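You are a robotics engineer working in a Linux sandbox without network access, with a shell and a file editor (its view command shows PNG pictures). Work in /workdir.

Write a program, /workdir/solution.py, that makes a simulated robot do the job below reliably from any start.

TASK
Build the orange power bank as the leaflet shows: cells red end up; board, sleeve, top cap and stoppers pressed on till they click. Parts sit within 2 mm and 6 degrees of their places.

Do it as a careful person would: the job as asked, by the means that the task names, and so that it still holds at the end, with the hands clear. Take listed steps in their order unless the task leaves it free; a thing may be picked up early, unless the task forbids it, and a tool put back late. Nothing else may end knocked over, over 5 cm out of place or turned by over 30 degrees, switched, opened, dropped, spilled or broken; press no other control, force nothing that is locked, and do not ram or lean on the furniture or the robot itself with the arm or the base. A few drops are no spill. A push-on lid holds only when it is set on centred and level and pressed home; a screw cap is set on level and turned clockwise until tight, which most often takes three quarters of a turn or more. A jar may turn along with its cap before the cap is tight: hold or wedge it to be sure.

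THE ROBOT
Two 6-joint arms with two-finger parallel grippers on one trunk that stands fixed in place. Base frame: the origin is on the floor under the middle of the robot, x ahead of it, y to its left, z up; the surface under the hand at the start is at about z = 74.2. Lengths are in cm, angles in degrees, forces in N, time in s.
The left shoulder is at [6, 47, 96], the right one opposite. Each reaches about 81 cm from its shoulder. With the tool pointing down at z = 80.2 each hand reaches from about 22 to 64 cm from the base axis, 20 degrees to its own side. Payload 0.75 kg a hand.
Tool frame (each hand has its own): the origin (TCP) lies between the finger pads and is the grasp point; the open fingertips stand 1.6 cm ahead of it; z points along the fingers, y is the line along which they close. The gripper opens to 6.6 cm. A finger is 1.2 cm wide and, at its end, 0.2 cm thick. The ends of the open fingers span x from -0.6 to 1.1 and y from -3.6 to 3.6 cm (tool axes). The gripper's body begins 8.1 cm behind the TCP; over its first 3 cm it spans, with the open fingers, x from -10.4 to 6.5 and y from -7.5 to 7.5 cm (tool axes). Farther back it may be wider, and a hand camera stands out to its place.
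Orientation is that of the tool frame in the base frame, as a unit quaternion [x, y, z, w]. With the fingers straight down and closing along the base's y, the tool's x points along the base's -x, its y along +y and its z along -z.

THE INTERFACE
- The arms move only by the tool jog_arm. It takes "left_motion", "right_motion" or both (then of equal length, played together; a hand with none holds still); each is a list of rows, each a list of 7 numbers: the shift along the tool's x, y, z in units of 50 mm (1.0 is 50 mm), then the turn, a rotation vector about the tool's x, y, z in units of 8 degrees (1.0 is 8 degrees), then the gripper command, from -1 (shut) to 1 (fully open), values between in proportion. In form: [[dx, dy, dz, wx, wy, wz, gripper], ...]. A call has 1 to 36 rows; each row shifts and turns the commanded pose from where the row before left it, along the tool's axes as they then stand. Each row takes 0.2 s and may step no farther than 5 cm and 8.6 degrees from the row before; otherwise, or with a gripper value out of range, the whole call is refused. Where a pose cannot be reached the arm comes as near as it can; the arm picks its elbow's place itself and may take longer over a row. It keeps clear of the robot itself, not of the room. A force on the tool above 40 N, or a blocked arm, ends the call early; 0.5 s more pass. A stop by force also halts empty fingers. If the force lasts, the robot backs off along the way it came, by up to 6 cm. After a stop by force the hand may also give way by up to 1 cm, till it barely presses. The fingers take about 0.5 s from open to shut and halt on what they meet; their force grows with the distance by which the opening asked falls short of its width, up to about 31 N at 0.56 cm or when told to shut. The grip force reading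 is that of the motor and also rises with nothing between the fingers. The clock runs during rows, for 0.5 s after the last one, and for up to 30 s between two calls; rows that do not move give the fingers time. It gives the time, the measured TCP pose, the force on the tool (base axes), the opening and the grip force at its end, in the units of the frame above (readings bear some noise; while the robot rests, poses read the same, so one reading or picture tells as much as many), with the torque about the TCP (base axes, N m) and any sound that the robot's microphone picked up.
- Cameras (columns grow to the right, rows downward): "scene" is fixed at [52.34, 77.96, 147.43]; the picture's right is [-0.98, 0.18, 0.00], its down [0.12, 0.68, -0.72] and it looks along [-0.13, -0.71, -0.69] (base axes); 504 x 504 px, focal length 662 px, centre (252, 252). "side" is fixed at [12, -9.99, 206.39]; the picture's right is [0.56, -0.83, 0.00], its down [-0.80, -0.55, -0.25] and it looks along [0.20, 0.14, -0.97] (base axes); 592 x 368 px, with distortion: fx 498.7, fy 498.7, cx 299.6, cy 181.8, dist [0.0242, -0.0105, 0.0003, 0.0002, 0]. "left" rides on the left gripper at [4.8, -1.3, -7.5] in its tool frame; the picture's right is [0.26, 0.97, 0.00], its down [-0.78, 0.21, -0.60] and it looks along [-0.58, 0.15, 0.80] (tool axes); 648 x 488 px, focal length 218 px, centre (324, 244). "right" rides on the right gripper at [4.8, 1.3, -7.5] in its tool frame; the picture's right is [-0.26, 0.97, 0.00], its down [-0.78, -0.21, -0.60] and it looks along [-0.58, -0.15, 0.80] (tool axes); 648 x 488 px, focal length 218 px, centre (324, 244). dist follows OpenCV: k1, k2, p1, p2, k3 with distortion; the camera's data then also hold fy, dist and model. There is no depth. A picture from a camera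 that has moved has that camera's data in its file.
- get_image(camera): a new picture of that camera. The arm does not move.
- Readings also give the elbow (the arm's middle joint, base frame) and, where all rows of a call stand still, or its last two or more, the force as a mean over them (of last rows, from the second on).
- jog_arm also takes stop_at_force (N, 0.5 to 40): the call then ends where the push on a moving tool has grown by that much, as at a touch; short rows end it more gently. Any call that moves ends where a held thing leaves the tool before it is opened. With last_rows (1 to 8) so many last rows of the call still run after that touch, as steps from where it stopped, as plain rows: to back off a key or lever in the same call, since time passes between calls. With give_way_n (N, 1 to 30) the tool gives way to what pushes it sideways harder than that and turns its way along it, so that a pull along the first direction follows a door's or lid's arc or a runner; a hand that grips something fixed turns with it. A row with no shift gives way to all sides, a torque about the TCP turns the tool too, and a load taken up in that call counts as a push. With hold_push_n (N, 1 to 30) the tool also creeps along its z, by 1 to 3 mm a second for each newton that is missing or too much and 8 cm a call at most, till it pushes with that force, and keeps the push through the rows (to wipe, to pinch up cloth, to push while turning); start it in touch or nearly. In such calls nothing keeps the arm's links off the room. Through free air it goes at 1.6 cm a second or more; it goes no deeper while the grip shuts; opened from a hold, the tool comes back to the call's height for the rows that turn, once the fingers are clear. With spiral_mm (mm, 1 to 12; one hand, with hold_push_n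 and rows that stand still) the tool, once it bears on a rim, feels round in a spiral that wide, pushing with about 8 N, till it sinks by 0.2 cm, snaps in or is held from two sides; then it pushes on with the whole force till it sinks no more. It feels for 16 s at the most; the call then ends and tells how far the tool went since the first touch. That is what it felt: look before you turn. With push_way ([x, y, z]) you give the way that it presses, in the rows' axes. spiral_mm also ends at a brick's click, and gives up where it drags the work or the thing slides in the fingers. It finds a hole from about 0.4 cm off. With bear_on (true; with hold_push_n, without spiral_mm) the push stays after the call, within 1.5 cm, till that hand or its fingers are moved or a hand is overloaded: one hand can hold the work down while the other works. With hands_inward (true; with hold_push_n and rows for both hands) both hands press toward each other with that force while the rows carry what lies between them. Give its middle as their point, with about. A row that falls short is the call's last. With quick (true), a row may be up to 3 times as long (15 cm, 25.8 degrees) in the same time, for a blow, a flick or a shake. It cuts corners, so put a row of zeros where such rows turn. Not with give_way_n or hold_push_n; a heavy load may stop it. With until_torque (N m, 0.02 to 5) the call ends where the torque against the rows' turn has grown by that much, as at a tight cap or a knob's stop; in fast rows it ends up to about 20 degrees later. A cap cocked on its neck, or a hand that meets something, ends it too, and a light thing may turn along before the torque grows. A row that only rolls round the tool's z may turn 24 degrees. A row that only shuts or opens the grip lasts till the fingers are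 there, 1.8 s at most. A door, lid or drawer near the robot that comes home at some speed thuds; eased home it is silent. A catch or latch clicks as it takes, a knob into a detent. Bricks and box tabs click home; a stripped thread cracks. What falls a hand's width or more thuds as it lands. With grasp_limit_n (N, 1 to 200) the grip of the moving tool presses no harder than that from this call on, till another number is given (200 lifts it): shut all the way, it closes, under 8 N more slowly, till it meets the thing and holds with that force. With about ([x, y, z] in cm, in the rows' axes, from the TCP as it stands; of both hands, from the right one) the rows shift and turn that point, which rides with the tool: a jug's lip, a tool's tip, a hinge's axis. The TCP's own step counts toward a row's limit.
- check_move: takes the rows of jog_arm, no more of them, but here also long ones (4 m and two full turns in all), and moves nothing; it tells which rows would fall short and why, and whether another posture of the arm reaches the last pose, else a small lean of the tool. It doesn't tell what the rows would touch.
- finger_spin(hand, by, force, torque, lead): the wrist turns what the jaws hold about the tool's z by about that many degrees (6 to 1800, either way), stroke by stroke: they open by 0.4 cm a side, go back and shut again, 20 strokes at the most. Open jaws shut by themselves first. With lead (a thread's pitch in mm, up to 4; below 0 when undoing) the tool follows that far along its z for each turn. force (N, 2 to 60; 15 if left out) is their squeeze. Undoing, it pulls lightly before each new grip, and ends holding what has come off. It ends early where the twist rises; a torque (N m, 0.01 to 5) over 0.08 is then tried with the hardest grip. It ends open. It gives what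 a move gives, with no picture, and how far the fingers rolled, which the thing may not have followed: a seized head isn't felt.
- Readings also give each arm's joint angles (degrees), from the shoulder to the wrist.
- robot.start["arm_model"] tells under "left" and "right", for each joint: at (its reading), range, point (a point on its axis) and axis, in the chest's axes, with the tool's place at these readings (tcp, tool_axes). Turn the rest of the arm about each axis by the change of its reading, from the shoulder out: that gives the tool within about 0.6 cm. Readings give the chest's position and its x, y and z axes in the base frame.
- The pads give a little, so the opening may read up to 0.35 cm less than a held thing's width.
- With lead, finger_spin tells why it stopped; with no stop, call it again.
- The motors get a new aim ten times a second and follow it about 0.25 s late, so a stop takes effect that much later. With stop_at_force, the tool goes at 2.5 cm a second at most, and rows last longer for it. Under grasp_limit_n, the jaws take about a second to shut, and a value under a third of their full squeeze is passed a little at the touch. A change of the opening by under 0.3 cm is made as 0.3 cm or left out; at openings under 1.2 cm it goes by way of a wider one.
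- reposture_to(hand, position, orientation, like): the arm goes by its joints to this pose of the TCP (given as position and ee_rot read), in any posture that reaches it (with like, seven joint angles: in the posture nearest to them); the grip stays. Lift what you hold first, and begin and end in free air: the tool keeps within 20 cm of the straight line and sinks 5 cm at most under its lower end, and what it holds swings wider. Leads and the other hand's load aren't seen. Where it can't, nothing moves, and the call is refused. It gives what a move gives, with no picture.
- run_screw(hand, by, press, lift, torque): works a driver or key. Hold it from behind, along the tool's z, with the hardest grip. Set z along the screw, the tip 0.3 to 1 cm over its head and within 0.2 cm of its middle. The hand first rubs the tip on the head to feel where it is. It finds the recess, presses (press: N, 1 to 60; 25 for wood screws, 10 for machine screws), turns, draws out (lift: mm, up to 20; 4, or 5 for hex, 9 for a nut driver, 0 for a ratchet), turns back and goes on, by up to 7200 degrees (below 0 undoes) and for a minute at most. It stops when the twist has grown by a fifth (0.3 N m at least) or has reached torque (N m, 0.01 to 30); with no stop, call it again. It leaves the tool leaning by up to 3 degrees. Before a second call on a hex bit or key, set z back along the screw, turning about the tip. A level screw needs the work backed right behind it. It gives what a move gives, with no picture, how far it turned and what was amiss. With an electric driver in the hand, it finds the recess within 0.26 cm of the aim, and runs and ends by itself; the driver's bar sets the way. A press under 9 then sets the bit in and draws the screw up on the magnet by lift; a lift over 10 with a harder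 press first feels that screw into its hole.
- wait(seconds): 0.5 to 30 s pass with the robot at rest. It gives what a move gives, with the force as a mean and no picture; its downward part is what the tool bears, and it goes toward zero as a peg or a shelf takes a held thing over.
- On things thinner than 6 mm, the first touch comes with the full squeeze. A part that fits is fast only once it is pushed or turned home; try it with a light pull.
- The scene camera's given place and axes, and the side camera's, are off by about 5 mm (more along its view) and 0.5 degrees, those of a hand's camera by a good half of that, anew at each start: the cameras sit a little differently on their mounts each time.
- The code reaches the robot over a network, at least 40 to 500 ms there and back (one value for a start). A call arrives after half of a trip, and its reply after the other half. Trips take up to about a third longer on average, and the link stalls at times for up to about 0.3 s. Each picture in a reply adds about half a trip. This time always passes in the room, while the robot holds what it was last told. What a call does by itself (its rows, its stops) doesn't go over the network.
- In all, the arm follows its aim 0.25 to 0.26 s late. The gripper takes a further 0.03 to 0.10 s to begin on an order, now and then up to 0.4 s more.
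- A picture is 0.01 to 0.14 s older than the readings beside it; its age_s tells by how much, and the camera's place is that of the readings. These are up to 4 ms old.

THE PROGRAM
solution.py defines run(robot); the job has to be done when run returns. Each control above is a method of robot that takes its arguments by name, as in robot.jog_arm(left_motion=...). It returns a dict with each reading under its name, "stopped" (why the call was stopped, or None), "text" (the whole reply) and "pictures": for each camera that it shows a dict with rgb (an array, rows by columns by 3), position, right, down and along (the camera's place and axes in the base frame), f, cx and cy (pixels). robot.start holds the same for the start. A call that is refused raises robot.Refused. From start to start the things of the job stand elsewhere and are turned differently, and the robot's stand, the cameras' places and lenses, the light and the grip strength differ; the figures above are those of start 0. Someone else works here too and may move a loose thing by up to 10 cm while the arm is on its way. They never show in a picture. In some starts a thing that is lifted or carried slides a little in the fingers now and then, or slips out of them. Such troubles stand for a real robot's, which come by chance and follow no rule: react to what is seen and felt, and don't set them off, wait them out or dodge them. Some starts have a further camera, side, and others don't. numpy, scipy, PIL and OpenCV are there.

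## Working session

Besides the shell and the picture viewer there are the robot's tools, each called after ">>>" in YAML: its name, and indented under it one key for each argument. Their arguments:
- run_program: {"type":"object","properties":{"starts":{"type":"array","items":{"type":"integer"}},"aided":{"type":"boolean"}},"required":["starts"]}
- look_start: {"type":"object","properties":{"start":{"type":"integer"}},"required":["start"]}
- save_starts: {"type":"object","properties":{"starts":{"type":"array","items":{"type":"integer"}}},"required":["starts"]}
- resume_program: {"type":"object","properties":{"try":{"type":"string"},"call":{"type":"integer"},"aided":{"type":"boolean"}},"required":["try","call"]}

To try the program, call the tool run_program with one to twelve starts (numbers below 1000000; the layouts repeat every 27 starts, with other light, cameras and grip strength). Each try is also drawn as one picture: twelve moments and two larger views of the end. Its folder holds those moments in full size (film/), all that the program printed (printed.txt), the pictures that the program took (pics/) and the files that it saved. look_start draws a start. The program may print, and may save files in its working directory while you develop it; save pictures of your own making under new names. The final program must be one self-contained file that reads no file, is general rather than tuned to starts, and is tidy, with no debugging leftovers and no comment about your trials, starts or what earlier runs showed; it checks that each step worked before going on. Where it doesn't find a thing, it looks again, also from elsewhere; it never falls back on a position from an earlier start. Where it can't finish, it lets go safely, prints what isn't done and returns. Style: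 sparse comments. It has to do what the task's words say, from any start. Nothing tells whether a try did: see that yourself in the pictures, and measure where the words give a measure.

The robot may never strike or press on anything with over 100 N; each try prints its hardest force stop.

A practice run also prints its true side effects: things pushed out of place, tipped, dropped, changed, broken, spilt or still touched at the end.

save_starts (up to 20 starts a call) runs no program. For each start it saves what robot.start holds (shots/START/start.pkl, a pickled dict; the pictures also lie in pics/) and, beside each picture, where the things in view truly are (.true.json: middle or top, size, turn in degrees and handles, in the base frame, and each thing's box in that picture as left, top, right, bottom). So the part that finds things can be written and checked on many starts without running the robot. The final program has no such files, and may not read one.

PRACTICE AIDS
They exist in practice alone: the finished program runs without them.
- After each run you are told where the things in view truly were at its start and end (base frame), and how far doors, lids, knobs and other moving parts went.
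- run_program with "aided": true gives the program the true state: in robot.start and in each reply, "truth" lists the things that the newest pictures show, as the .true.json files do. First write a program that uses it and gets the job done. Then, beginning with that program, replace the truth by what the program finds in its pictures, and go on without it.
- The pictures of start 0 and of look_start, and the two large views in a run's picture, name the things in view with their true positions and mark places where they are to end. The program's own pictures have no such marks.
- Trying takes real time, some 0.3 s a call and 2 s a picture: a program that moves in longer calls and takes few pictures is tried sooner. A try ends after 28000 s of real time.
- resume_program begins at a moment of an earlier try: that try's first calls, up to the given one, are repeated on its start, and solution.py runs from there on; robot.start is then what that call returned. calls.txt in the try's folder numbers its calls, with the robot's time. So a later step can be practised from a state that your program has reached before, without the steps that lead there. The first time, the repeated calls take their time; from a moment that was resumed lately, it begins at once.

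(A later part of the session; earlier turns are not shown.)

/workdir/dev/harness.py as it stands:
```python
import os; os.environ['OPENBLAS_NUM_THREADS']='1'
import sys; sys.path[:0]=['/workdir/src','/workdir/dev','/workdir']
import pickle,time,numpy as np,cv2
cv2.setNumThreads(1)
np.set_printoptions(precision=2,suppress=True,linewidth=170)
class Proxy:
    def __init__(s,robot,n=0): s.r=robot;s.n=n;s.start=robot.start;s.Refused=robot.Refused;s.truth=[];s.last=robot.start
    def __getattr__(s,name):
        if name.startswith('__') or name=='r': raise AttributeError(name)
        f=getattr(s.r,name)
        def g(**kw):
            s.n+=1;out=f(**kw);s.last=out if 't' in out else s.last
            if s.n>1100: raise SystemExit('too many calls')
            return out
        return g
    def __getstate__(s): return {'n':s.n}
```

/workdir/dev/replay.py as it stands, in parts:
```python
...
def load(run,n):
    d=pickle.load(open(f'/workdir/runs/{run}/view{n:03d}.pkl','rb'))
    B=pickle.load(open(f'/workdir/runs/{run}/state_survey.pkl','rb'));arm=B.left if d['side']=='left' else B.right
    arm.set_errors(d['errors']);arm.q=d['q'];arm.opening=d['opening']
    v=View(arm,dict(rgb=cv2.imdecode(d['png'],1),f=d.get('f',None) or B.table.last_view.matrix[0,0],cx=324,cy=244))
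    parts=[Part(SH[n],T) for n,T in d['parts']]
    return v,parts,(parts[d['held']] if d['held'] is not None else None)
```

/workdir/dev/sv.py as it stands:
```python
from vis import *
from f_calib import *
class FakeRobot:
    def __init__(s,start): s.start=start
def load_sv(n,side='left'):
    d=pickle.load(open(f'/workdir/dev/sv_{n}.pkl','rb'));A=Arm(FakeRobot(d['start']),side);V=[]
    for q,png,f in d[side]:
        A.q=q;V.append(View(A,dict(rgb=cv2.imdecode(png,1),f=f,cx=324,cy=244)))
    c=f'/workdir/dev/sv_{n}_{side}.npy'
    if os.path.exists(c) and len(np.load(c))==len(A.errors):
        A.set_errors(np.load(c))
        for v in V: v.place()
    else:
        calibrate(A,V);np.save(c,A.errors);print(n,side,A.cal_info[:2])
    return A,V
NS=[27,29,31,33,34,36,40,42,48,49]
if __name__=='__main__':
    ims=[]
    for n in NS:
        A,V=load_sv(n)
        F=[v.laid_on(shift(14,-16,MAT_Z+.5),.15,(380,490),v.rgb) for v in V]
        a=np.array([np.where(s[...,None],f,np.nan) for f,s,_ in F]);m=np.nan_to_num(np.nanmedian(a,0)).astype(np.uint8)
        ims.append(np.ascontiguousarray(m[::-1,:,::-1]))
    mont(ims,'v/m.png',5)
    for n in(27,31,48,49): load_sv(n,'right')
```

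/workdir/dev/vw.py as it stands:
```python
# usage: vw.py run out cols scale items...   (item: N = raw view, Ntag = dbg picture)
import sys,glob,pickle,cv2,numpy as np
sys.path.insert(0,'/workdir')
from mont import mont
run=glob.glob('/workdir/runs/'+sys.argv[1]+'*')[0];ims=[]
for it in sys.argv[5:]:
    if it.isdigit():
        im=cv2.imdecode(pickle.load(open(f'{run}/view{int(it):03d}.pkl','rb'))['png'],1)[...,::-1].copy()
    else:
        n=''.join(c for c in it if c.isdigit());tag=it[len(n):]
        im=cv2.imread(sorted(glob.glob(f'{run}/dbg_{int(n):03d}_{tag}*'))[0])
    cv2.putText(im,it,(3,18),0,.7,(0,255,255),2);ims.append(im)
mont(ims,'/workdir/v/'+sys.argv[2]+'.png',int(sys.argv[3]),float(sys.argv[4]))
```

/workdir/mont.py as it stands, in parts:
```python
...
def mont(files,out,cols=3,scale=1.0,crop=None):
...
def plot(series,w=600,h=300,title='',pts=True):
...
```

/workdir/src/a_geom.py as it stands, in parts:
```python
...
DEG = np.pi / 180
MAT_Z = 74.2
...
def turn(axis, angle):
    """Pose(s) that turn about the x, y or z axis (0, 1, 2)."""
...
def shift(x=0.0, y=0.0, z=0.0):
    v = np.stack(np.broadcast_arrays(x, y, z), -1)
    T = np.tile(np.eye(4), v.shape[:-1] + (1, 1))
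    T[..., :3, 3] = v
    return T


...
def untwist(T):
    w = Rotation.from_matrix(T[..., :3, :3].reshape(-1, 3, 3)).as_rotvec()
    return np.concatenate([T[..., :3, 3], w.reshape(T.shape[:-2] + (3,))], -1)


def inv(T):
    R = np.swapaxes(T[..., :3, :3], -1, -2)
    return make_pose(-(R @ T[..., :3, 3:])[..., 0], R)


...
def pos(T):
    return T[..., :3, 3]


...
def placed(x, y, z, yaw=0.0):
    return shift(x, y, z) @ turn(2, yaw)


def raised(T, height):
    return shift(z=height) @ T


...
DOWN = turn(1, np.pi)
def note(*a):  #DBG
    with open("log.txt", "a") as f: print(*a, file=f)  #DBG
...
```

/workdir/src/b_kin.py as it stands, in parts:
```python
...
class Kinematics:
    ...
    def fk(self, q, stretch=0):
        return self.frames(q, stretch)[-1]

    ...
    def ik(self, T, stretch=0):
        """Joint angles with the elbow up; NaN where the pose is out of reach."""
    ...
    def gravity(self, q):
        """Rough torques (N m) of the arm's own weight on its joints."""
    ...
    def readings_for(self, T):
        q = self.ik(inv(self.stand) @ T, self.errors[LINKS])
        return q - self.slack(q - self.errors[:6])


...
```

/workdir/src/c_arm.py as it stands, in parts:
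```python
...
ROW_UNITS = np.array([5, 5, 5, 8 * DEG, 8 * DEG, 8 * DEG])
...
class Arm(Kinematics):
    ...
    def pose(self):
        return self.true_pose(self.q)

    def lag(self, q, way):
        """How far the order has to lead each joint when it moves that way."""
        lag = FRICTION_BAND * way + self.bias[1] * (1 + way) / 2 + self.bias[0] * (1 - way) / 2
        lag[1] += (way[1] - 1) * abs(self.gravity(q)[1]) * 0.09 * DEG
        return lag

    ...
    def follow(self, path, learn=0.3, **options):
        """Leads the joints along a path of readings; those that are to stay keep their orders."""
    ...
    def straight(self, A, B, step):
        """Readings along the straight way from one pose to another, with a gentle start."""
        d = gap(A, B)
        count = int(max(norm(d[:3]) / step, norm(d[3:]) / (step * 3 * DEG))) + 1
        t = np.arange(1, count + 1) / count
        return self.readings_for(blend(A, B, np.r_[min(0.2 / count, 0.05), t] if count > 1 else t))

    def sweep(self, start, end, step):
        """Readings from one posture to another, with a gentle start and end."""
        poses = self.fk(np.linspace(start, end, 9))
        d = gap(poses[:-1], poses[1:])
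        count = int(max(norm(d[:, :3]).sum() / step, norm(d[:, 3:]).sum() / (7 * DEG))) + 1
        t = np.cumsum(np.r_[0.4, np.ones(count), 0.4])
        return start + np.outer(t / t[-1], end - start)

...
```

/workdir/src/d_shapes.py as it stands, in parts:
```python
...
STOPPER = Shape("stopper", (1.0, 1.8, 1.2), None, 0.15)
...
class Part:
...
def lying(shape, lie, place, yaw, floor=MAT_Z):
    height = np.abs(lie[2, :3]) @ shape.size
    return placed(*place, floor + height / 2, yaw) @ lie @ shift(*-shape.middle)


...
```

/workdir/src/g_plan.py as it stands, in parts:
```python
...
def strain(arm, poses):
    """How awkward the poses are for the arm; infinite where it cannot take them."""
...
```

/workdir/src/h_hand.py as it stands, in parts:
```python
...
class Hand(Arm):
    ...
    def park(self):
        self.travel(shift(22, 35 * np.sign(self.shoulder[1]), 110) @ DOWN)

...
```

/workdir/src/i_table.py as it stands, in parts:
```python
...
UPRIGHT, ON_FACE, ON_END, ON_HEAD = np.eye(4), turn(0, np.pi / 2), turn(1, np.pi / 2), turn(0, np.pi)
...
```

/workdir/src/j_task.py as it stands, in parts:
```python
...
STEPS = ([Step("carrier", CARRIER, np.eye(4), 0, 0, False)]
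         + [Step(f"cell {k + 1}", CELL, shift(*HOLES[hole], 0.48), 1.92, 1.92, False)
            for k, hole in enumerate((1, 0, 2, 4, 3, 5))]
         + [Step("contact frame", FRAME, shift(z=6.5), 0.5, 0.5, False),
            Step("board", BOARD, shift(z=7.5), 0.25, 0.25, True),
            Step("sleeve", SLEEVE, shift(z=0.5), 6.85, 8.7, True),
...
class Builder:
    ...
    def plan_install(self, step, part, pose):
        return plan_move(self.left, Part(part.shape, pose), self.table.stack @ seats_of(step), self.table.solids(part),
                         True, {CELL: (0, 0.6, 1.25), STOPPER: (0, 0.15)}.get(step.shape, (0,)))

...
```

```bash
cd /workdir; echo ---1; sed -n '/done 7 /,$p' runs/025_start1/log.txt | grep -v "there?" | cut -c1-130; cat /tmp/p2.txt /tmp/p21.txt | cut -c1-200
```

```text
---1
#### done 7 call 197 t 317.1
== contact frame 4.9 [43.11 -3.91 74.19] lean 18 4.7 0.0
  see frame #47 [0.02 0.01 0.  ] [0.2 0.2 0.3] 0.57 206
  grip [ 0.09 -0.07  0.03] [-0.    0.25  0.17] 4.58 33.0 bias [[-0.01 -0.3   0.3  -0.04 -0.06 -0.02]
 [ 0.11 -0.3   0.3   0.15  0.03  0.05]]
  held frame #48 [ 0.01 -0.02  0.01] [-0.2  0.1 -0. ] 0.57 177
  held frame #49 [-0.01 -0.01  0.01] [ 0.3  0.  -0.2] 0.75 177
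  stack stack #49 [-0.02 -0.04  0.01] [-0.   0.  -0.7] 0.56 308
  above [-0.04  0.03 -0.04]
  enter [ 0.06 -0.07  0.07] [-4.5  5.7  2.5]
  lower [-0.1   0.07  0.05] [-0.6  1.2  6. ] None
  held frame #50 [-0.    0.    0.02] [-0.5 -0.2 -0.1] 0.74 177
  seen [ 0.08 -0.09  0.07 -0.14  0.   -0.46]
  placed frame #51 [ 0.08 -0.05  0.04] [ 0.  -0.   0.6] 0.82 206
#### done 8 call 220 t 345.0
== board 2.8 [29.52 -6.02 74.23] lean 6 4.7 0.0
  see board #52 [-0.02 -0.01  0.  ] [ 0.1  0.1 -0.1] 0.85 132
  grip [ 0.09 -0.13  0.11] [ 0.15  0.17 -0.31] 4.52 32.9 bias [[ 0.1  -0.3   0.3  -0.04 -0.14  0.11]
 [ 0.08 -0.3   0.3   0.1  -0.08  0.06]]
  held board #53 [-0.03  0.08 -0.03] [0.3 0.2 0.2] 0.72 76
  held board #54 [-0.01 -0.03 -0.06] [ 0.4 -0.3  0.2] 0.82 76
  stack stack #54 [-0.03  0.04 -0.  ] [ 0.   0.  -0.1] 0.64 172
  above [ 0.    0.01 -0.09]
  enter [ 0.1  -0.06  0.24] [-7.   5.   3.3]
  lower [ 0.13 -0.09  0.1 ] [ 0.6 -1.1 11.5] None
  held board #55 [0.   0.03 0.04] [ 0.9  0.1 -0.1] 0.83 76
  seen [ 0.11 -0.07  0.14  0.79  0.04  0.1 ]
   push 6 [-1.1  1.  13.9] [-0.02  0.01 -0.02] 0.42 0
   TEXT heard: snap
   push 12 [ 3.2 -2.8 19.3] [-0.04  0.04 -0.14] 0.30 1
  placed board #56 [ 0.03 -0.04  0.01] [ 0.  -0.   0.2] 0.77 132
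#### done 9 call 248 t 376.9
== restage sleeve left 46.7 [57.45 15.64 76.83] -> [27.42 24.18 76.8 ] [0. 1. 0.] lean 32 skew 20
  see sleeve #57 [ 0.02 -0.02 -0.  ] [-0.   0.2 -0.2] 0.90 70
  grip [ 0.05 -0.14  0.17] [-0.21  0.04 -0.13] 0.12 33.2 bias [[-0.14 -0.3   0.3  -0.06 -0.2   0.12]
 [-0.04 -0.3   0.3   0.05 -0.12  0.08]]
  see sleeve #58 [ 0.97 -0.36  0.06] [-0.4  0.  17.8] 0.81 67
== restage sleeve left 13.9 [29.95 23.36 76.89] -> [29.6  26.45 74.2 ] [0. 0. 1.] lean 38 skew 0
  see sleeve #59 [-0.03  0.05  0.06] [ 0.5 -0.3 -0.3] 0.89 74
  grip [ 0.07 -0.04 -0.03] [-0.29 -0.42  0.35] 0.12 33.1 bias [[-0.3  -0.3   0.24 -0.25 -0.14  0.21]
 [-0.3  -0.15  0.13 -0.22 -0.09  0.22]]
  held sleeve #60 [-0.01  0.01  0.03] [-0.3  0.3  0.1] 0.88 46
  held sleeve #61 [0.01 0.   0.03] [-0.2 -0.1 -0.2] 0.92 47
  see sleeve #62 [-0.22 -0.06  0.08] [-0.2  0.4 -3.4] 0.68 75
== sleeve 3.6 [29.51 26.32 74.28] lean 0 5.2 0.0
  see sleeve #63 [0.12 0.03 0.07] [ 0.3 -0.   3.4] 0.87 121
  grip [0.02 0.01 0.07] [-0.1   0.59  0.16] 5.12 33.5 bias [[-0.15 -0.15 -0.03 -0.28  0.09  0.22]
 [-0.06 -0.03 -0.24 -0.24  0.03  0.16]]
  held sleeve #64 [-0.01  0.02  0.  ] [ 0.3 -0.3 -0.3] 0.87 107
  held sleeve #65 [-0.    0.01 -0.04] [0.  0.2 0. ] 0.86 108
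  stack stack #65 [0.03 0.01 0.01] [ 0.   0.  -0.2] 0.72 262
  above [ 0.11 -0.02  0.14]
  enter [ 0.03  0.06 -0.07] [-2.8  3.3  1. ]
  lower [ 0.04 -0.04  0.2 ] [-0.7  0.3  6.8] None
  held sleeve #66 [-0.04 -0.    0.02] [-0.   0.7 -0.1] 0.93 82
  seen [-0.06 -0.05  0.22  0.48  1.03  0.24]
   TEXT heard: snap
   push 6 [-1.   1.3 15.5] [-0.1   0.08 -0.16] 0.36 2
  placed sleeve #67 [-0.04 -0.05  0.03] [ 0.  -0.1  0.3] 0.76 80
#### done 10 call 311 t 478.5
== top cap 6.1 [26.11  6.04 74.2 ] lean 0 5.2 0.0
  see cap #68 [-0.01 -0.01  0.04] [-0.  -0.1  0. ] 0.76 100
  grip [0.06 0.   0.01] [0.23 0.18 0.11] 5.08 32.5 bias [[-0.14 -0.26  0.27 -0.16  0.09  0.11]
 [-0.15 -0.3   0.03 -0.    0.06  0.05]]
  held cap #69 [ 0.05 -0.01  0.04] [-0.1  0.8 -0.2] 0.83 87
  held cap #70 [-0.   -0.   -0.01] [-0.1 -0.2 -0. ] 0.84 87
  stack stack #70 [-0.03  0.02  0.  ] [-0.  -0.   0.1] 0.83 27
  above [0.04 0.06 0.  ]
  enter [ 0.01 -0.    0.23] [-4.1  4.2  4.5]
  lower [-0.09  0.05  0.15] [ 2.  -0.4 11. ] None
  held cap #71 [-0.01  0.   -0.  ] [0. 0. 0.] 0.95 87
  seen [ 0.06 -0.07  0.15 -0.08  0.04  0.37]
   push 6 [ 3.2 -2.6 14.4] [-0.01  0.   -0.02] 0.43 2
   push 12 [ 2.4 -2.7 20.3] [ 0.01 -0.01 -0.06] 0.39 2
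   TEXT heard: snap
   push 18 [ 2.6 -1.5 21.3] [-0.02  0.   -0.11] 0.34 3
  placed cap #72 [ 0.03 -0.01  0.01] [ 0.  -0.   0.4] 0.96 100
#### done 11 call 337 t 510.2
     hint stopper [53.01  5.74 74.73] [0.05 0.   1.  ] 0.74 218
  inspect140577858375888 stopper #76 [ 0.03  0.01 -0.01] [ 1.8 -0.4  2.9] 0.74 218
  inspect140577858380880 stopper #76 [ 0.03  0.01 -0.01] [ 1.8 -0.4  2.9] 0.74 218
  inspect140577858376656 stopper #76 [ 0.03  0.01 -0.01] [ 1.8 -0.4  2.9] 0.74 218
  inspect140577858386768 stopper #76 [ 0.03  0.01 -0.01] [ 1.8 -0.4  2.9] 0.74 218
== stopper 1 5.9 [53.02  5.77 74.13] lean 12 1.0 0.0
  see stopper #77 [-0.    0.01  0.  ] [-0.  -0.1 -2.2] 0.79 56
  grip [-0.01  0.02 -0.27] [-0.   -0.27  0.04] 0.84 32.9 bias [[-0.24 -0.3   0.3  -0.02 -0.13 -0.24]
 [-0.25 -0.3   0.3   0.1  -0.04 -0.22]]
  held stopper #78 [ 0.1  -0.06 -0.13] [-2.9 -4.4 -0.2] 0.80 15
  held stopper #79 [-0.01 -0.03 -0.01] [-0.3  0.1  0. ] 0.52 13
  stack stack #79 [0.01 0.   0.03] [ 0.  -0.  -0.1] 0.70 140
  above [ 0.02 -0.06 -0.01]
  enter [ 0.06 -0.11  0.23] [-6.   5.8  4. ]
  lower [ 0.14 -0.13  0.22] [-1.6  1.6  9.6] None
  held stopper #80 [-0.   -0.01  0.01] [-0.3  0.1  0. ] 0.72 11
  seen [ 0.1  -0.17  0.23 -0.55  0.08  0.11]
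   push 6 [-0.9  2.4 14.6] [-0.   -0.02 -0.01] 0.52 3
   push 12 [-0.1  0.3 20.8] [ 0.01 -0.01 -0.04] 0.49 3
   push 18 [ 2.4 -2.6 29.3] [ 0.03 -0.03 -0.06] 0.47 3
  placed stopper #81 [ 0.02 -0.08  0.1 ] [ 0.1 -0.4  0.2] 0.87 53
   TEXT heard: snap
   push 6 [ 2.6 -2.  15.7] [-0.06  0.05 -0.14] 0.41 4
  pushed 0.17 [-2.4  2.4  1.9] 1
  placed stopper #82 [ 0.06 -0.12  0.  ] [-0.  0. -0.] 0.78 53
#### done 12 call 383 t 575.4
     hint stopper [37.13 33.2  74.81] [-0.   -0.02  1.  ] 0.74 214
  inspect140577895160656 stopper #86 [0.03 0.01 0.01] [ 0.7 -1.9 -1.1] 0.74 214
  inspect140577858376400 stopper #86 [0.03 0.01 0.01] [ 0.7 -1.9 -1.1] 0.74 214
  inspect140577858378704 stopper #86 [0.03 0.01 0.01] [ 0.7 -1.9 -1.1] 0.74 214
  inspect140577858379728 stopper #86 [0.03 0.01 0.01] [ 0.7 -1.9 -1.1] 0.74 214
== restage stopper left 19.9 [37.13 33.21 74.21] -> [34.1  29.45 74.2 ] [0. 0. 1.] lean 6 skew 30
  see stopper #87 [-0.01  0.04 -0.  ] [0.1 0.2 0.1] 0.82 52
  grip [-0.05 -0.31  0.1 ] [ 0.14 -0.21  0.2 ] 1.88 33.3 bias [[-0.3  -0.11  0.22 -0.04 -0.02 -0.3 ]
 [-0.3  -0.11 -0.06 -0.05  0.01 -0.3 ]]
  see stopper #88 [ 0.24 -0.7  -0.  ] [ 0.  -0.3  0.4] 0.80 50
== stopper 2 3.4 [34.11 28.6  74.2 ] lean 6 1.8 0.0
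  see stopper #89 [-0.02 -0.    0.01] [ 0.1 -0.2 -0.9] 0.78 52
  grip [-0.02 -0.03  0.02] [0.15 0.05 0.03] 1.6 33.2 bias [[-0.3  -0.02  0.3  -0.24 -0.12 -0.3 ]
 [-0.3  -0.11  0.15 -0.2  -0.02 -0.3 ]]
  held stopper #90 [ 0.73 -0.08 -0.98] [ -5.9 -22.7  -0.5] 0.96 18
  held stopper #91 [ 0.02 -0.   -0.12] [-0.5 -2.1 -0.1] 0.91 19
  stack stack #91 [ 0.05 -0.11  0.  ] [ 0.  -0.   0.4] 0.74 80
  above [-0.02 -0.03 -0.06]
  enter [ 0.15 -0.14 -0.01] [-8.1  7.  -0.4]
  lower [ 0.18 -0.11 -0.01] [-8.1  7.  -0.4] None
  held stopper #92 [-0.02  0.   -0.07] [0.5 2.4 0. ] 0.83 30
  seen [ 0.1  -0.13 -0.08  0.92  2.45  0.07]
   push 6 [-5.3  3.9  1. ] [ 0.04  0.07 -0.57] -0.34 4
  placed stopper #93 [ 0.38 -0.19  0.  ] [ 1.1  0.1 -2.3] 0.50 50
   push 6 [-0.6  0.7 11.8] [ 0.07 -0.02 -0.07] 0.47 4
   push 12 [-2.4  2.7 19.5] [ 0.06 -0.01 -0.12] 0.41 4
   push 18 [ 3.6 -3.6 25.9] [ 0.05 -0.01 -0.13] 0.41 4
   push 20 [-1.2  2.1 25.4] [ 0.04  0.01 -0.12] 0.42 4
   push 23 [ 2.6 -3.9 30.9] [ 0.05  0.01 -0.13] 0.41 4
  pushed 0.18 [ 0.2 -0.5  1.9] 0
  placed stopper #94 [-0.12  0.02  0.1 ] [ 0.1 -0.2 -0.1] 0.71 43
   push 6 [ 2.2 -3.7 16.3] [-0.01  0.02 -0.03] 0.52 4
   TEXT heard: snap
   push 12 [-2.4  2.  18.9] [-0.1   0.07 -0.09] 0.46 5
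  pushed 0.19 [ 0.8 -0.5  1.9] 1
  placed stopper #95 [-0.04  0.03  0.  ] [-0.   0.  -1.4] 0.77 53
#### done 13 call 466 t 699.8
from [54.9  1.6 76.8] [0. 1. 0.] yaw -77 to [37.  10.5 74.2] [0. 0. 1.] 12.7
   goal costs up 2.4 other 26.2
   upright plan 12.692175918379059 (np.float64(2.0), np.float64(0.18), np.float64(-0.7071067811865474))
   no solids 12.646002878576942
2 0 28s ce1/0 ce2/6 ce2/0 ce2/12 ce5/12 cel:L10/l42/s0 ce4/12 fr3/6 boa:L19/l24/s-30 bo2/0 sle:L13/l45/s0 sl4/0 ca6/0 st3/0 st6/12
from [54.9  1.6 76.8] [-0.  1. -0.] yaw 103 to [33.92  7.42 76.8 ] [0. 1. 0.] 33.2
   goal costs up 2.1 other 26.0
   upright plan inf False
   no solids inf
from [37.  10.5 76.8] [0. 1. 0.] yaw 135 to [33.92  7.42 76.8 ] [0. 1. 0.] 31.8
   goal costs up 1.7 other 25.6
   upright plan inf False
   no solids 11.380287133494344
from [37.  10.5 76.8] [0. 1. 0.] yaw 135 to [33.92  7.42 76.8 ] [0. 1. 0.] 31.8
   goal costs up 1.7 other 25.6
   upright plan inf False
   no solids 11.380287133494344
from [37.  10.5 76.8] [0. 1. 0.] yaw 135 to [33.92  7.42 76.8 ] [0. 1. 0.] 31.8
   goal costs up 1.7 other 25.6
   upright plan inf False
   no solids 11.380287133494344
from [37.  10.5 76.8] [0. 1. 0.] yaw 135 to [33.92  7.42 76.8 ] [0. 1. 0.] 31.8
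   goal costs up 1.7 other 25.6
   upright plan inf False
   no solids 11.380287133494344
from [37.  10.5 76.8] [0. 1. 0.] yaw 135 to [33.92  7.42 76.8 ] [0. 1. 0.] 31.8
   goal costs up 1.7 other 25.6
   upright plan inf False
   no solids 11.380287133494344
2 1 45s ce1/0 ce2/6 ce2/0 ce2/12 ce5/12 cel:L9/l42/s0 ce4/12 fr3/6 boa:L19/l24/s-30 bo2/0 sle:L33/l32/s0~ sle:L32/l32/s0~ sle:L32/l32/s0~ sle:L32/l32/s0~ sle:L32/l32/s0~ sle:L32/l32/s0~ FAILED loop sl
from [58.8 -2.  74.7] [-1.  0.  0.] yaw 90 to [29.85  3.   74.7 ] [-1.  0.  0.] 56.6
   goal costs up 1.9 other 27.9
   upright plan inf False
   no solids inf
from [29.25  3.   74.7 ] [-1.  0.  0.] yaw 180 to [39.33 29.58 74.7 ] [-1.  0.  0.] 29.1
   goal costs up 1.6 other 27.7
   upright plan inf False
   no solids inf
from [39.75 30.   74.7 ] [-1.  0.  0.] yaw 45 to [39.33 29.58 74.7 ] [-1.  0.  0.] 28.0
   goal costs up 1.0 other 26.9
   upright plan inf False
   no solids inf
from [39.75 30.   74.7 ] [-1.  0.  0.] yaw 45 to [39.33 29.58 74.7 ] [-1.  0.  0.] 28.0
   goal costs up 1.0 other 26.9
   upright plan inf False
   no solids inf
from [39.75 30.   74.7 ] [-1.  0.  0.] yaw 45 to [39.33 29.58 74.7 ] [-1.  0.  0.] 28.0
   goal costs up 1.0 other 26.9
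   upright plan inf False
   no solids inf
from [39.75 30.   74.7 ] [-1.  0.  0.] yaw 45 to [39.33 29.58 74.7 ] [-1.  0.  0.] 28.0
   goal costs up 1.0 other 26.9
   upright plan inf False
   no solids inf
21 0 115s car:L3/l6/s0 ce1/0 ce2/6 ce1/0 ce2/6 ce5/6 ce7/24 fr4/6 boa:L7/l24/s0 bo2/0 sle:L12/l45/s0 sl4/0 ca6/0 st4/6 sto:R57/l42/s20~ sto:L29/l0/s0~ sto:L28/l0/s0~ sto:L28/l0/s0~ sto:L28/l0/s0~ sto:
from [58.8 -2.  74.7] [-1.  0.  0.] yaw -90 to [29.77  4.8  74.7 ] [-1.  0.  0.] 58.9
   goal costs up 1.8 other 27.9
   upright plan inf False
   no solids inf
from [29.25  4.5  74.7 ] [-1.  0.  0.] yaw -150 to [39.33 29.58 74.7 ] [-1.  0.  0.] 28.9
   goal costs up 1.6 other 27.6
   upright plan inf False
   no solids inf
from [39.75 30.   74.7 ] [-1.  0.  0.] yaw 45 to [39.33 29.58 74.7 ] [-1.  0.  0.] 28.0
   goal costs up 1.0 other 26.9
   upright plan inf False
   no solids inf
from [39.75 30.   74.7 ] [-1.  0.  0.] yaw 45 to [39.33 29.58 74.7 ] [-1.  0.  0.] 28.0
   goal costs up 1.0 other 26.9
   upright plan inf False
   no solids inf
from [39.75 30.   74.7 ] [-1.  0.  0.] yaw 45 to [39.33 29.58 74.7 ] [-1.  0.  0.] 28.0
   goal costs up 1.0 other 26.9
   upright plan inf False
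   no solids inf
from [39.75 30.   74.7 ] [-1.  0.  0.] yaw 45 to [39.33 29.58 74.7 ] [-1.  0.  0.] 28.0
   goal costs up 1.0 other 26.9
   upright plan inf False
   no solids inf
21 1 98s car:L3/l6/s0 ce1/0 ce2/6 ce1/0 ce2/6 ce5/6 ce7/24 fr4/6 boa:L7/l24/s0 bo2/0 sle:L34/l32/s0~ sle:L11/l38/s0 sl4/0 ca6/0 st4/6 sto:R59/l42/s-30~ sto:L29/l0/s0~ sto:L28/l0/s0~ sto:L28/l0/s0~ sto
```

```bash
cd /workdir; cat > dev/p4.py <<'EOF'
from sv import *
from j_task import *
import j_task
start=pickle.load(open('/workdir/dev/sv_27.pkl','rb'))['start']
B=Builder(FakeRobot(start));tb=B.table;arm=B.left
# lying stopper: which install leans are feasible for which stack places and yaws
for place in [(35,25),(42,15),(48,30),(33,8),(45,10)]:
  row=[]
  for yaw in range(0,180,20):
    tb.parts=[];tb.stack=placed(*place,MAT_Z,yaw*DEG)
    for st in STEPS[9:11]:
        p=Part(st.shape,tb.stack@st.seat);p.seat=st.seat;tb.parts.append(p)
    best=(np.inf,0,0)
    for y2 in range(0,360,45):
        p=Part(STOPPER,lying(STOPPER,ON_END,(39,32) if place[1]<20 else (38,12),y2*DEG))
        pl=B.plan_install(STEPS[11],p,p.pose)
        if pl.cost<best[0]: best=(pl.cost,np.arccos(-pl.grasp.pose[2,2])/DEG,pl.grasp.cost/20)
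    row.append('%.0f/%.0f/%.2f'%best)
  print(place,row)
for k in (69,70,71,72,73):
    d=pickle.load(open(f'runs/025_start14/view{k:03d}.pkl','rb'));print(k,d['q']/DEG,pos(arm.fk(d['q'])),arm.fk(d['q'])[:3,2],arm.fk(d['q'])[:3,0])
EOF
python dev/p4.py; python dev/vw.py 025_start1 a 4 0.8 78held 79held 80held 81placed 90held 91held 92held 93placed
```

```text
(35, 25) ['16/48/0.15', '16/48/0.15', '16/48/0.15', '16/48/0.15', '16/48/0.15', '16/48/0.15', '17/48/0.15', '17/48/0.15', '17/48/0.15']
(42, 15) ['16/48/0.15', '16/48/0.15', '16/48/0.15', '16/48/0.15', '16/48/0.15', '17/48/0.15', 'inf/0/0.00', 'inf/0/0.00', 'inf/0/0.00']
(48, 30) ['inf/0/0.00', '16/48/0.15', '16/48/0.15', '16/48/0.15', '16/48/0.15', '16/48/0.15', '17/48/0.15', 'inf/0/0.00', 'inf/0/0.00']
(33, 8) ['16/48/0.15', '16/48/0.15', '16/48/0.15', '16/48/0.15', '16/48/0.15', '18/48/0.15', 'inf/0/0.00', 'inf/0/0.00', '17/48/0.15']
(45, 10) ['16/48/0.15', '16/48/0.15', '17/48/0.15', '16/48/0.15', '16/48/0.15', '17/48/0.15', '19/48/0.15', 'inf/0/0.00', '18/48/0.15']
69 [37.38 25.61 85.91  0.18 65.29 75.7 ] [43.6  18.2  89.53] [ 0.04 -0.04 -1.  ] [-0.78 -0.62 -0.01]
70 [  55.9    42.31   80.89   12.64   62.21 -129.58] [29.74  5.04 78.22] [-0.21 -0.04 -0.98] [ 0.98  0.01 -0.21]
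71 [61.92 36.57 90.77 -0.4  49.58  2.61] [28.49  5.07 78.4 ] [ 0.03 -0.05 -1.  ] [-0.51  0.86 -0.05]
72 [ 73.3   34.82 100.51 -35.1   42.52  88.71] [26.54  5.55 77.66] [ 0.41 -0.01 -0.91] [-0.9   0.18 -0.4 ]
73 [ 67.11  46.91  73.71 -12.7   71.21 123.51] [28.48  4.46 77.71] [ 0.12  0.26 -0.96] [-0.61 -0.74 -0.28]
```

View /workdir/v/a.png

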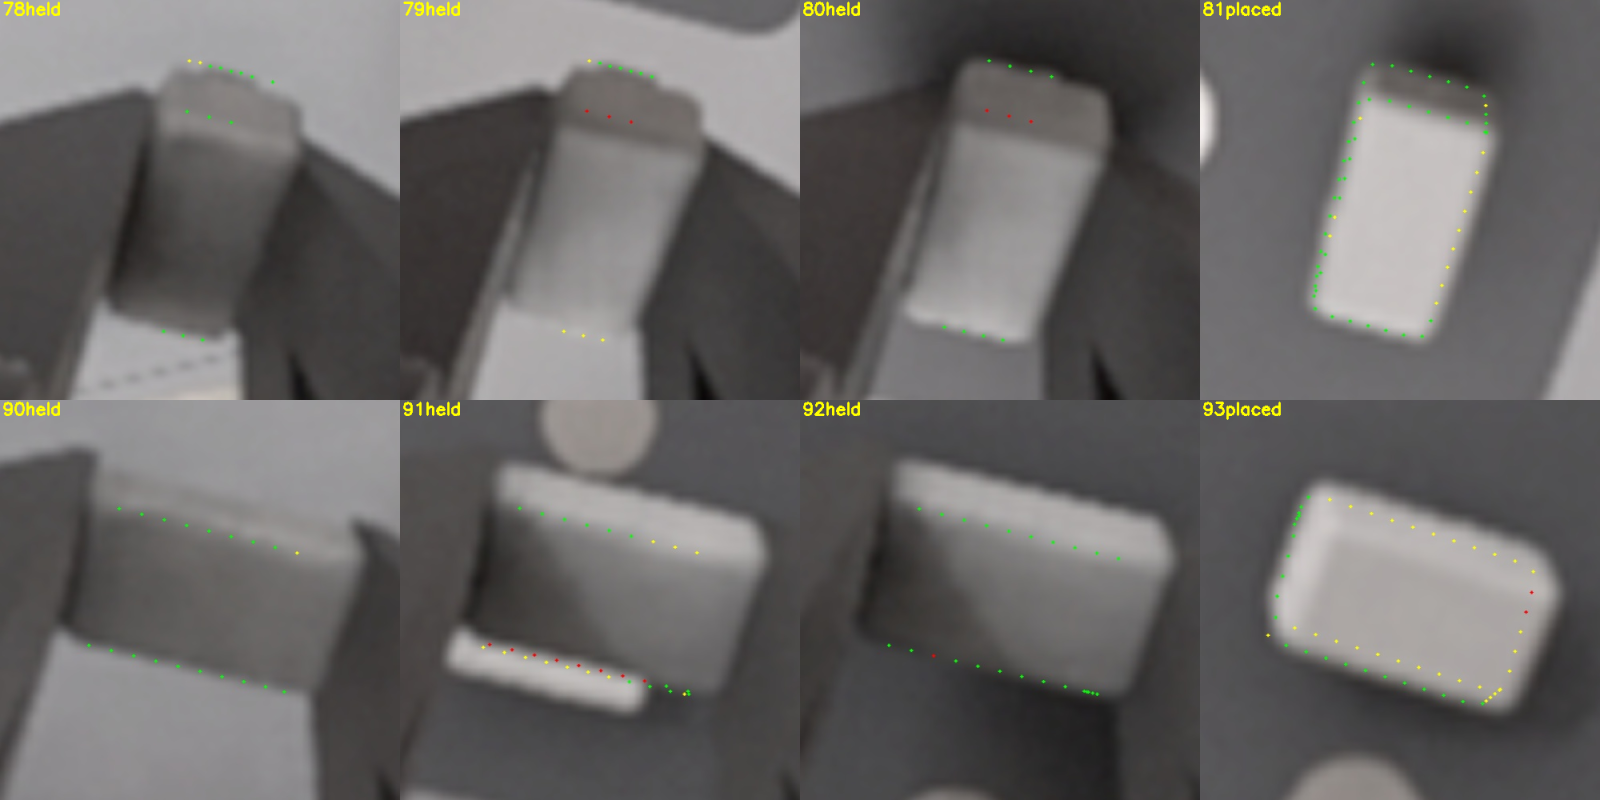

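```bash
cd /workdir; cat > solution.py <<'EOF'
import sys; sys.path.insert(0,'/workdir/dev')
from harness import *
from j_task import *
def run(robot):
    B=Builder(robot);h=B.left;B.right.park();log=[]
    def sync(T):
        q=h.q.copy();like=np.insert(h.q/DEG,2,0)
        r=robot.reposture_to(hand='left',position=pos(T).tolist(),orientation=Rotation.from_matrix(T[:3,:3]).as_quat().tolist(),like=like.tolist())
        h.note(r);h.aim=T;print('sync t',r['t'],'moved',(h.q-q)/DEG,'order-q',(h.ik(T)-h.q)/DEG)
    sync(h.aim)
    rng=np.random.default_rng(0)
    for rep in range(3):
        for k in range(14):
            while 1:
                T=placed(rng.uniform(24,58),rng.uniform(-4,42),rng.uniform(88,97),rng.uniform(0,6.28))@turn(1,rng.uniform(-.5,.5))@DOWN
                if np.isfinite(strain(h,T)): break
            for path in (lambda:h.sweep(h.q,h.readings_for(T),4),lambda:h.straight(h.pose,raised(T,-1.5),1.0),lambda:h.straight(h.pose,T,1.0)):
                h.follow(path(),learn=0,rest=1);log.append((rep,h.ik(h.aim),h.q.copy(),h.way.copy()))
        sync(h.aim)
    pickle.dump(log,open('lag.pkl','wb'))
    h.follow(h.sweep(h.q,h.readings_for(shift(35,10,95)@DOWN),4),rest=1)
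    out=[]
    for z in (78,92):
      for yaw in (0,90,180):
        row=[]
        for y in (-8,0,6,12,20,28):
            A=placed(34,y,z,yaw*DEG*.9)@DOWN;P=[A]+[shift(-k)@A for k in range(1,27)]
            rows=[];c=h.aim
            for T in P: rows.append([*map(float,untwist(inv(c)@T)/ROW_UNITS),1.0]);c=T
            t=robot.check_move(left_motion=rows)['text'];out.append((z,yaw,y,t))
            import re
            m=re.search(r'row (\d+): ([^;]*)',t);row.append('%d:%s'%(35-int(m.group(1)),m.group(2)[-12:]) if m else '-')
        print(z,yaw,row)
    print(out[1][3][:600])
EOF
```

```text
(no output)
```

>>> run_program:
  starts: [1]
  aided: true

```text
start 1: the program ran to its end; ended at 315 s after 172 calls; force stops 0; side effects: none; picture: runs/026_start1/film.png
truly, at the start (base frame, cm): cell carrier middle [39.0, 13.7, 75.4], turned 165.0 degrees; lithium cell middle [49.5, 37.7, 77.4], turned 157.0 degrees; lithium cell middle [50.2, 27.3, 77.4], turned 17.0 degrees; lithium cell middle [49.1, 5.8, 77.4], turned -83.0 degrees; lithium cell middle [41.7, 41.8, 77.4], turned -75.0 degrees; lithium cell middle [34.4, 39.4, 77.4], turned 136.0 degrees; lithium cell middle [36.7, 7.4, 77.4], turned -94.0 degrees; contact frame middle [43.5, -3.8, 74.8], turned 92.0 degrees; charger board middle [30.0, -5.9, 75.0], turned -165.0 degrees; case sleeve middle [53.8, 14.1, 76.8], turned -70.0 degrees; top cap middle [26.7, 6.1, 74.7], turned 161.0 degrees; dust stopper middle [37.7, 33.1, 74.8], turned 150.0 degrees; dust stopper middle [53.4, 5.8, 74.8], turned 57.0 degrees; upper cover middle [28.5, -14.0, 74.7], turned -90.0 degrees; lower cover middle [28.5, -24.0, 74.7], turned -90.0 degrees; back shell middle [45.5, -14.5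, 75.1], turned -90.0 degrees
truly, at the end (base frame, cm): cell carrier middle [39.0, 13.7, 75.4], turned 165.0 degrees; lithium cell middle [49.5, 37.7, 77.4], turned 157.0 degrees; lithium cell middle [50.2, 27.3, 77.4], turned 17.0 degrees; lithium cell middle [49.1, 5.8, 77.4], turned -83.0 degrees; lithium cell middle [41.7, 41.8, 77.4], turned -75.0 degrees; lithium cell middle [34.4, 39.4, 77.4], turned 136.0 degrees; lithium cell middle [36.7, 7.4, 77.4], turned -94.0 degrees; contact frame middle [43.5, -3.8, 74.8], turned 92.0 degrees; charger board middle [30.0, -5.9, 75.0], turned -165.0 degrees; case sleeve middle [53.8, 14.1, 76.8], turned -70.0 degrees; top cap middle [26.7, 6.1, 74.7], turned 161.0 degrees; dust stopper middle [37.7, 33.1, 74.8], turned 150.0 degrees; dust stopper middle [53.4, 5.8, 74.8], turned 57.0 degrees; upper cover middle [28.5, -14.0, 74.7], turned -90.0 degrees; back shell middle [45.5, -14.5, 75.1], turned -90.0 degrees; speaker box middle [28.5, -37.0, 75.2], turned -90.0 degrees
sync t 3.6 moved [ 0.04  0.2   0.09 -0.06 -0.02  0.01] order-q [-0.04 -0.2  -0.09  0.06  0.02 -0.01]
sync t 110.9 moved [ 0.02 -0.29  0.08 -0.03  0.07 -0.  ] order-q [ 0.03 -2.09 -0.39 -0.15  0.21 -0.13]
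sync t 209.4 moved [ 0.06  0.05  0.39  0.02 -0.09  0.02] order-q [ 0.12 -2.19  0.51  0.23 -0.56  0.15]
sync t 308.1 moved [ 0.01 -0.12 -0.01 -0.01 -0.01 -0.  ] order-q [-0.15 -1.92 -0.39  0.1  -0.04  0.  ]
78 0 ['34:he shoulder)', "20:robot's body", "20:robot's body", "20:robot's body", "20:robot's body", "20:robot's body"]
78 90 ['34:he shoulder)', "23:robot's body", "23:robot's body", "23:robot's body", "23:robot's body", "23:robot's body"]
78 180 ['34:he shoulder)', '34:he shoulder)', '34:he shoulder)', '34:he shoulder)', '34:he shoulder)', '34:he shoulder)']
92 0 ['34:is stretched', '-', '-', '-', '-', '-']
92 90 ['34:is stretched', '-', '-', '-', '-', '-']
92 180 ['34:he shoulder)', '34:he shoulder)', '34:he shoulder)', '34:he shoulder)', '34:he shoulder)', '34:he shoulder)']
left hand would fall short: row 15, 16, 17, 18, 19, 20, 21, 22, 23, 24, 25, 26, 27 (row 15: the arm would meet the robot's body; short by 0.6 cm and 0.0 degrees; no clear posture reaches the last pose from here)
```

```bash
cd /workdir; cat > dev/lagfit.py <<'EOF'
from sv import *
from j_task import *
start=pickle.load(open('/workdir/dev/sv_27.pkl','rb'))['start'];h=Builder(FakeRobot(start)).left
L=pickle.load(open(sys.argv[1],'rb'));O,Q,W=(np.array([l[k] for l in L]) for k in (1,2,3));G=h.gravity(Q);D=(O-Q)/DEG
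res=np.array([d-h.lag(q,w)/DEG for d,q,w in zip(D,Q,W)])
for j in range(6):
  for s in (-1,1):
    m=(W[:,j]*s>.99)&(np.arange(len(W))%3>0)
    if m.sum()<5: continue
    A=np.c_[np.ones(m.sum()),G[m,j]] if G[m,j].std()>1e-3 else np.ones((m.sum(),1));c=np.linalg.lstsq(A,D[m,j],rcond=None)[0]
    print(j,s,m.sum(),'now %.2f+-%.2f'%(res[m,j].mean(),res[m,j].std()),'fit',c.round(3).tolist(),'%.2f'%(D[m,j]-A@c).std(),'G %.1f..%.1f'%(G[m,j].min(),G[m,j].max()))
from mont import *
ims=[plot([(G[m,j][o],D[m,j][o]) for s in (-1,1) for m in [(W[:,j]*s>.99)&(np.arange(len(W))%3>0)] for o in [np.argsort(G[m,j])]],title='j%d'%j) for j in (1,2,3,4)]
mont(ims,'v/a.png',2)
EOF
python dev/lagfit.py runs/026_start1/lag.pkl
```

```text
0 -1 19 now 0.03+-0.08 fit [-0.109] 0.08 G 0.0..0.0
0 1 59 now 0.04+-0.08 fit [0.181] 0.08 G 0.0..0.0
1 -1 51 now -0.52+-0.20 fit [-0.604, -0.199] 0.20 G 1.7..8.5
1 1 30 now -0.53+-0.13 fit [-0.212, -0.021] 0.13 G 1.7..7.9
2 -1 42 now -0.13+-0.31 fit [-0.443, -0.032] 0.31 G 2.8..3.6
2 1 42 now -0.31+-0.25 fit [0.947, -0.263] 0.24 G 2.7..3.6
3 -1 37 now 0.03+-0.15 fit [-0.088, -0.65] 0.13 G -0.2..0.2
3 1 43 now 0.08+-0.22 fit [0.138, -1.106] 0.17 G -0.2..0.2
4 -1 42 now -0.13+-0.23 fit [-0.331, -0.102] 0.23 G -0.3..0.2
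4 1 42 now -0.13+-0.23 fit [0.066, 0.06] 0.23 G -0.3..0.2
5 -1 31 now 0.03+-0.29 fit [-0.072, -39.901] 0.29 G -0.0..0.0
5 1 50 now 0.05+-0.15 fit [0.168, -3.54] 0.15 G -0.0..0.0
```

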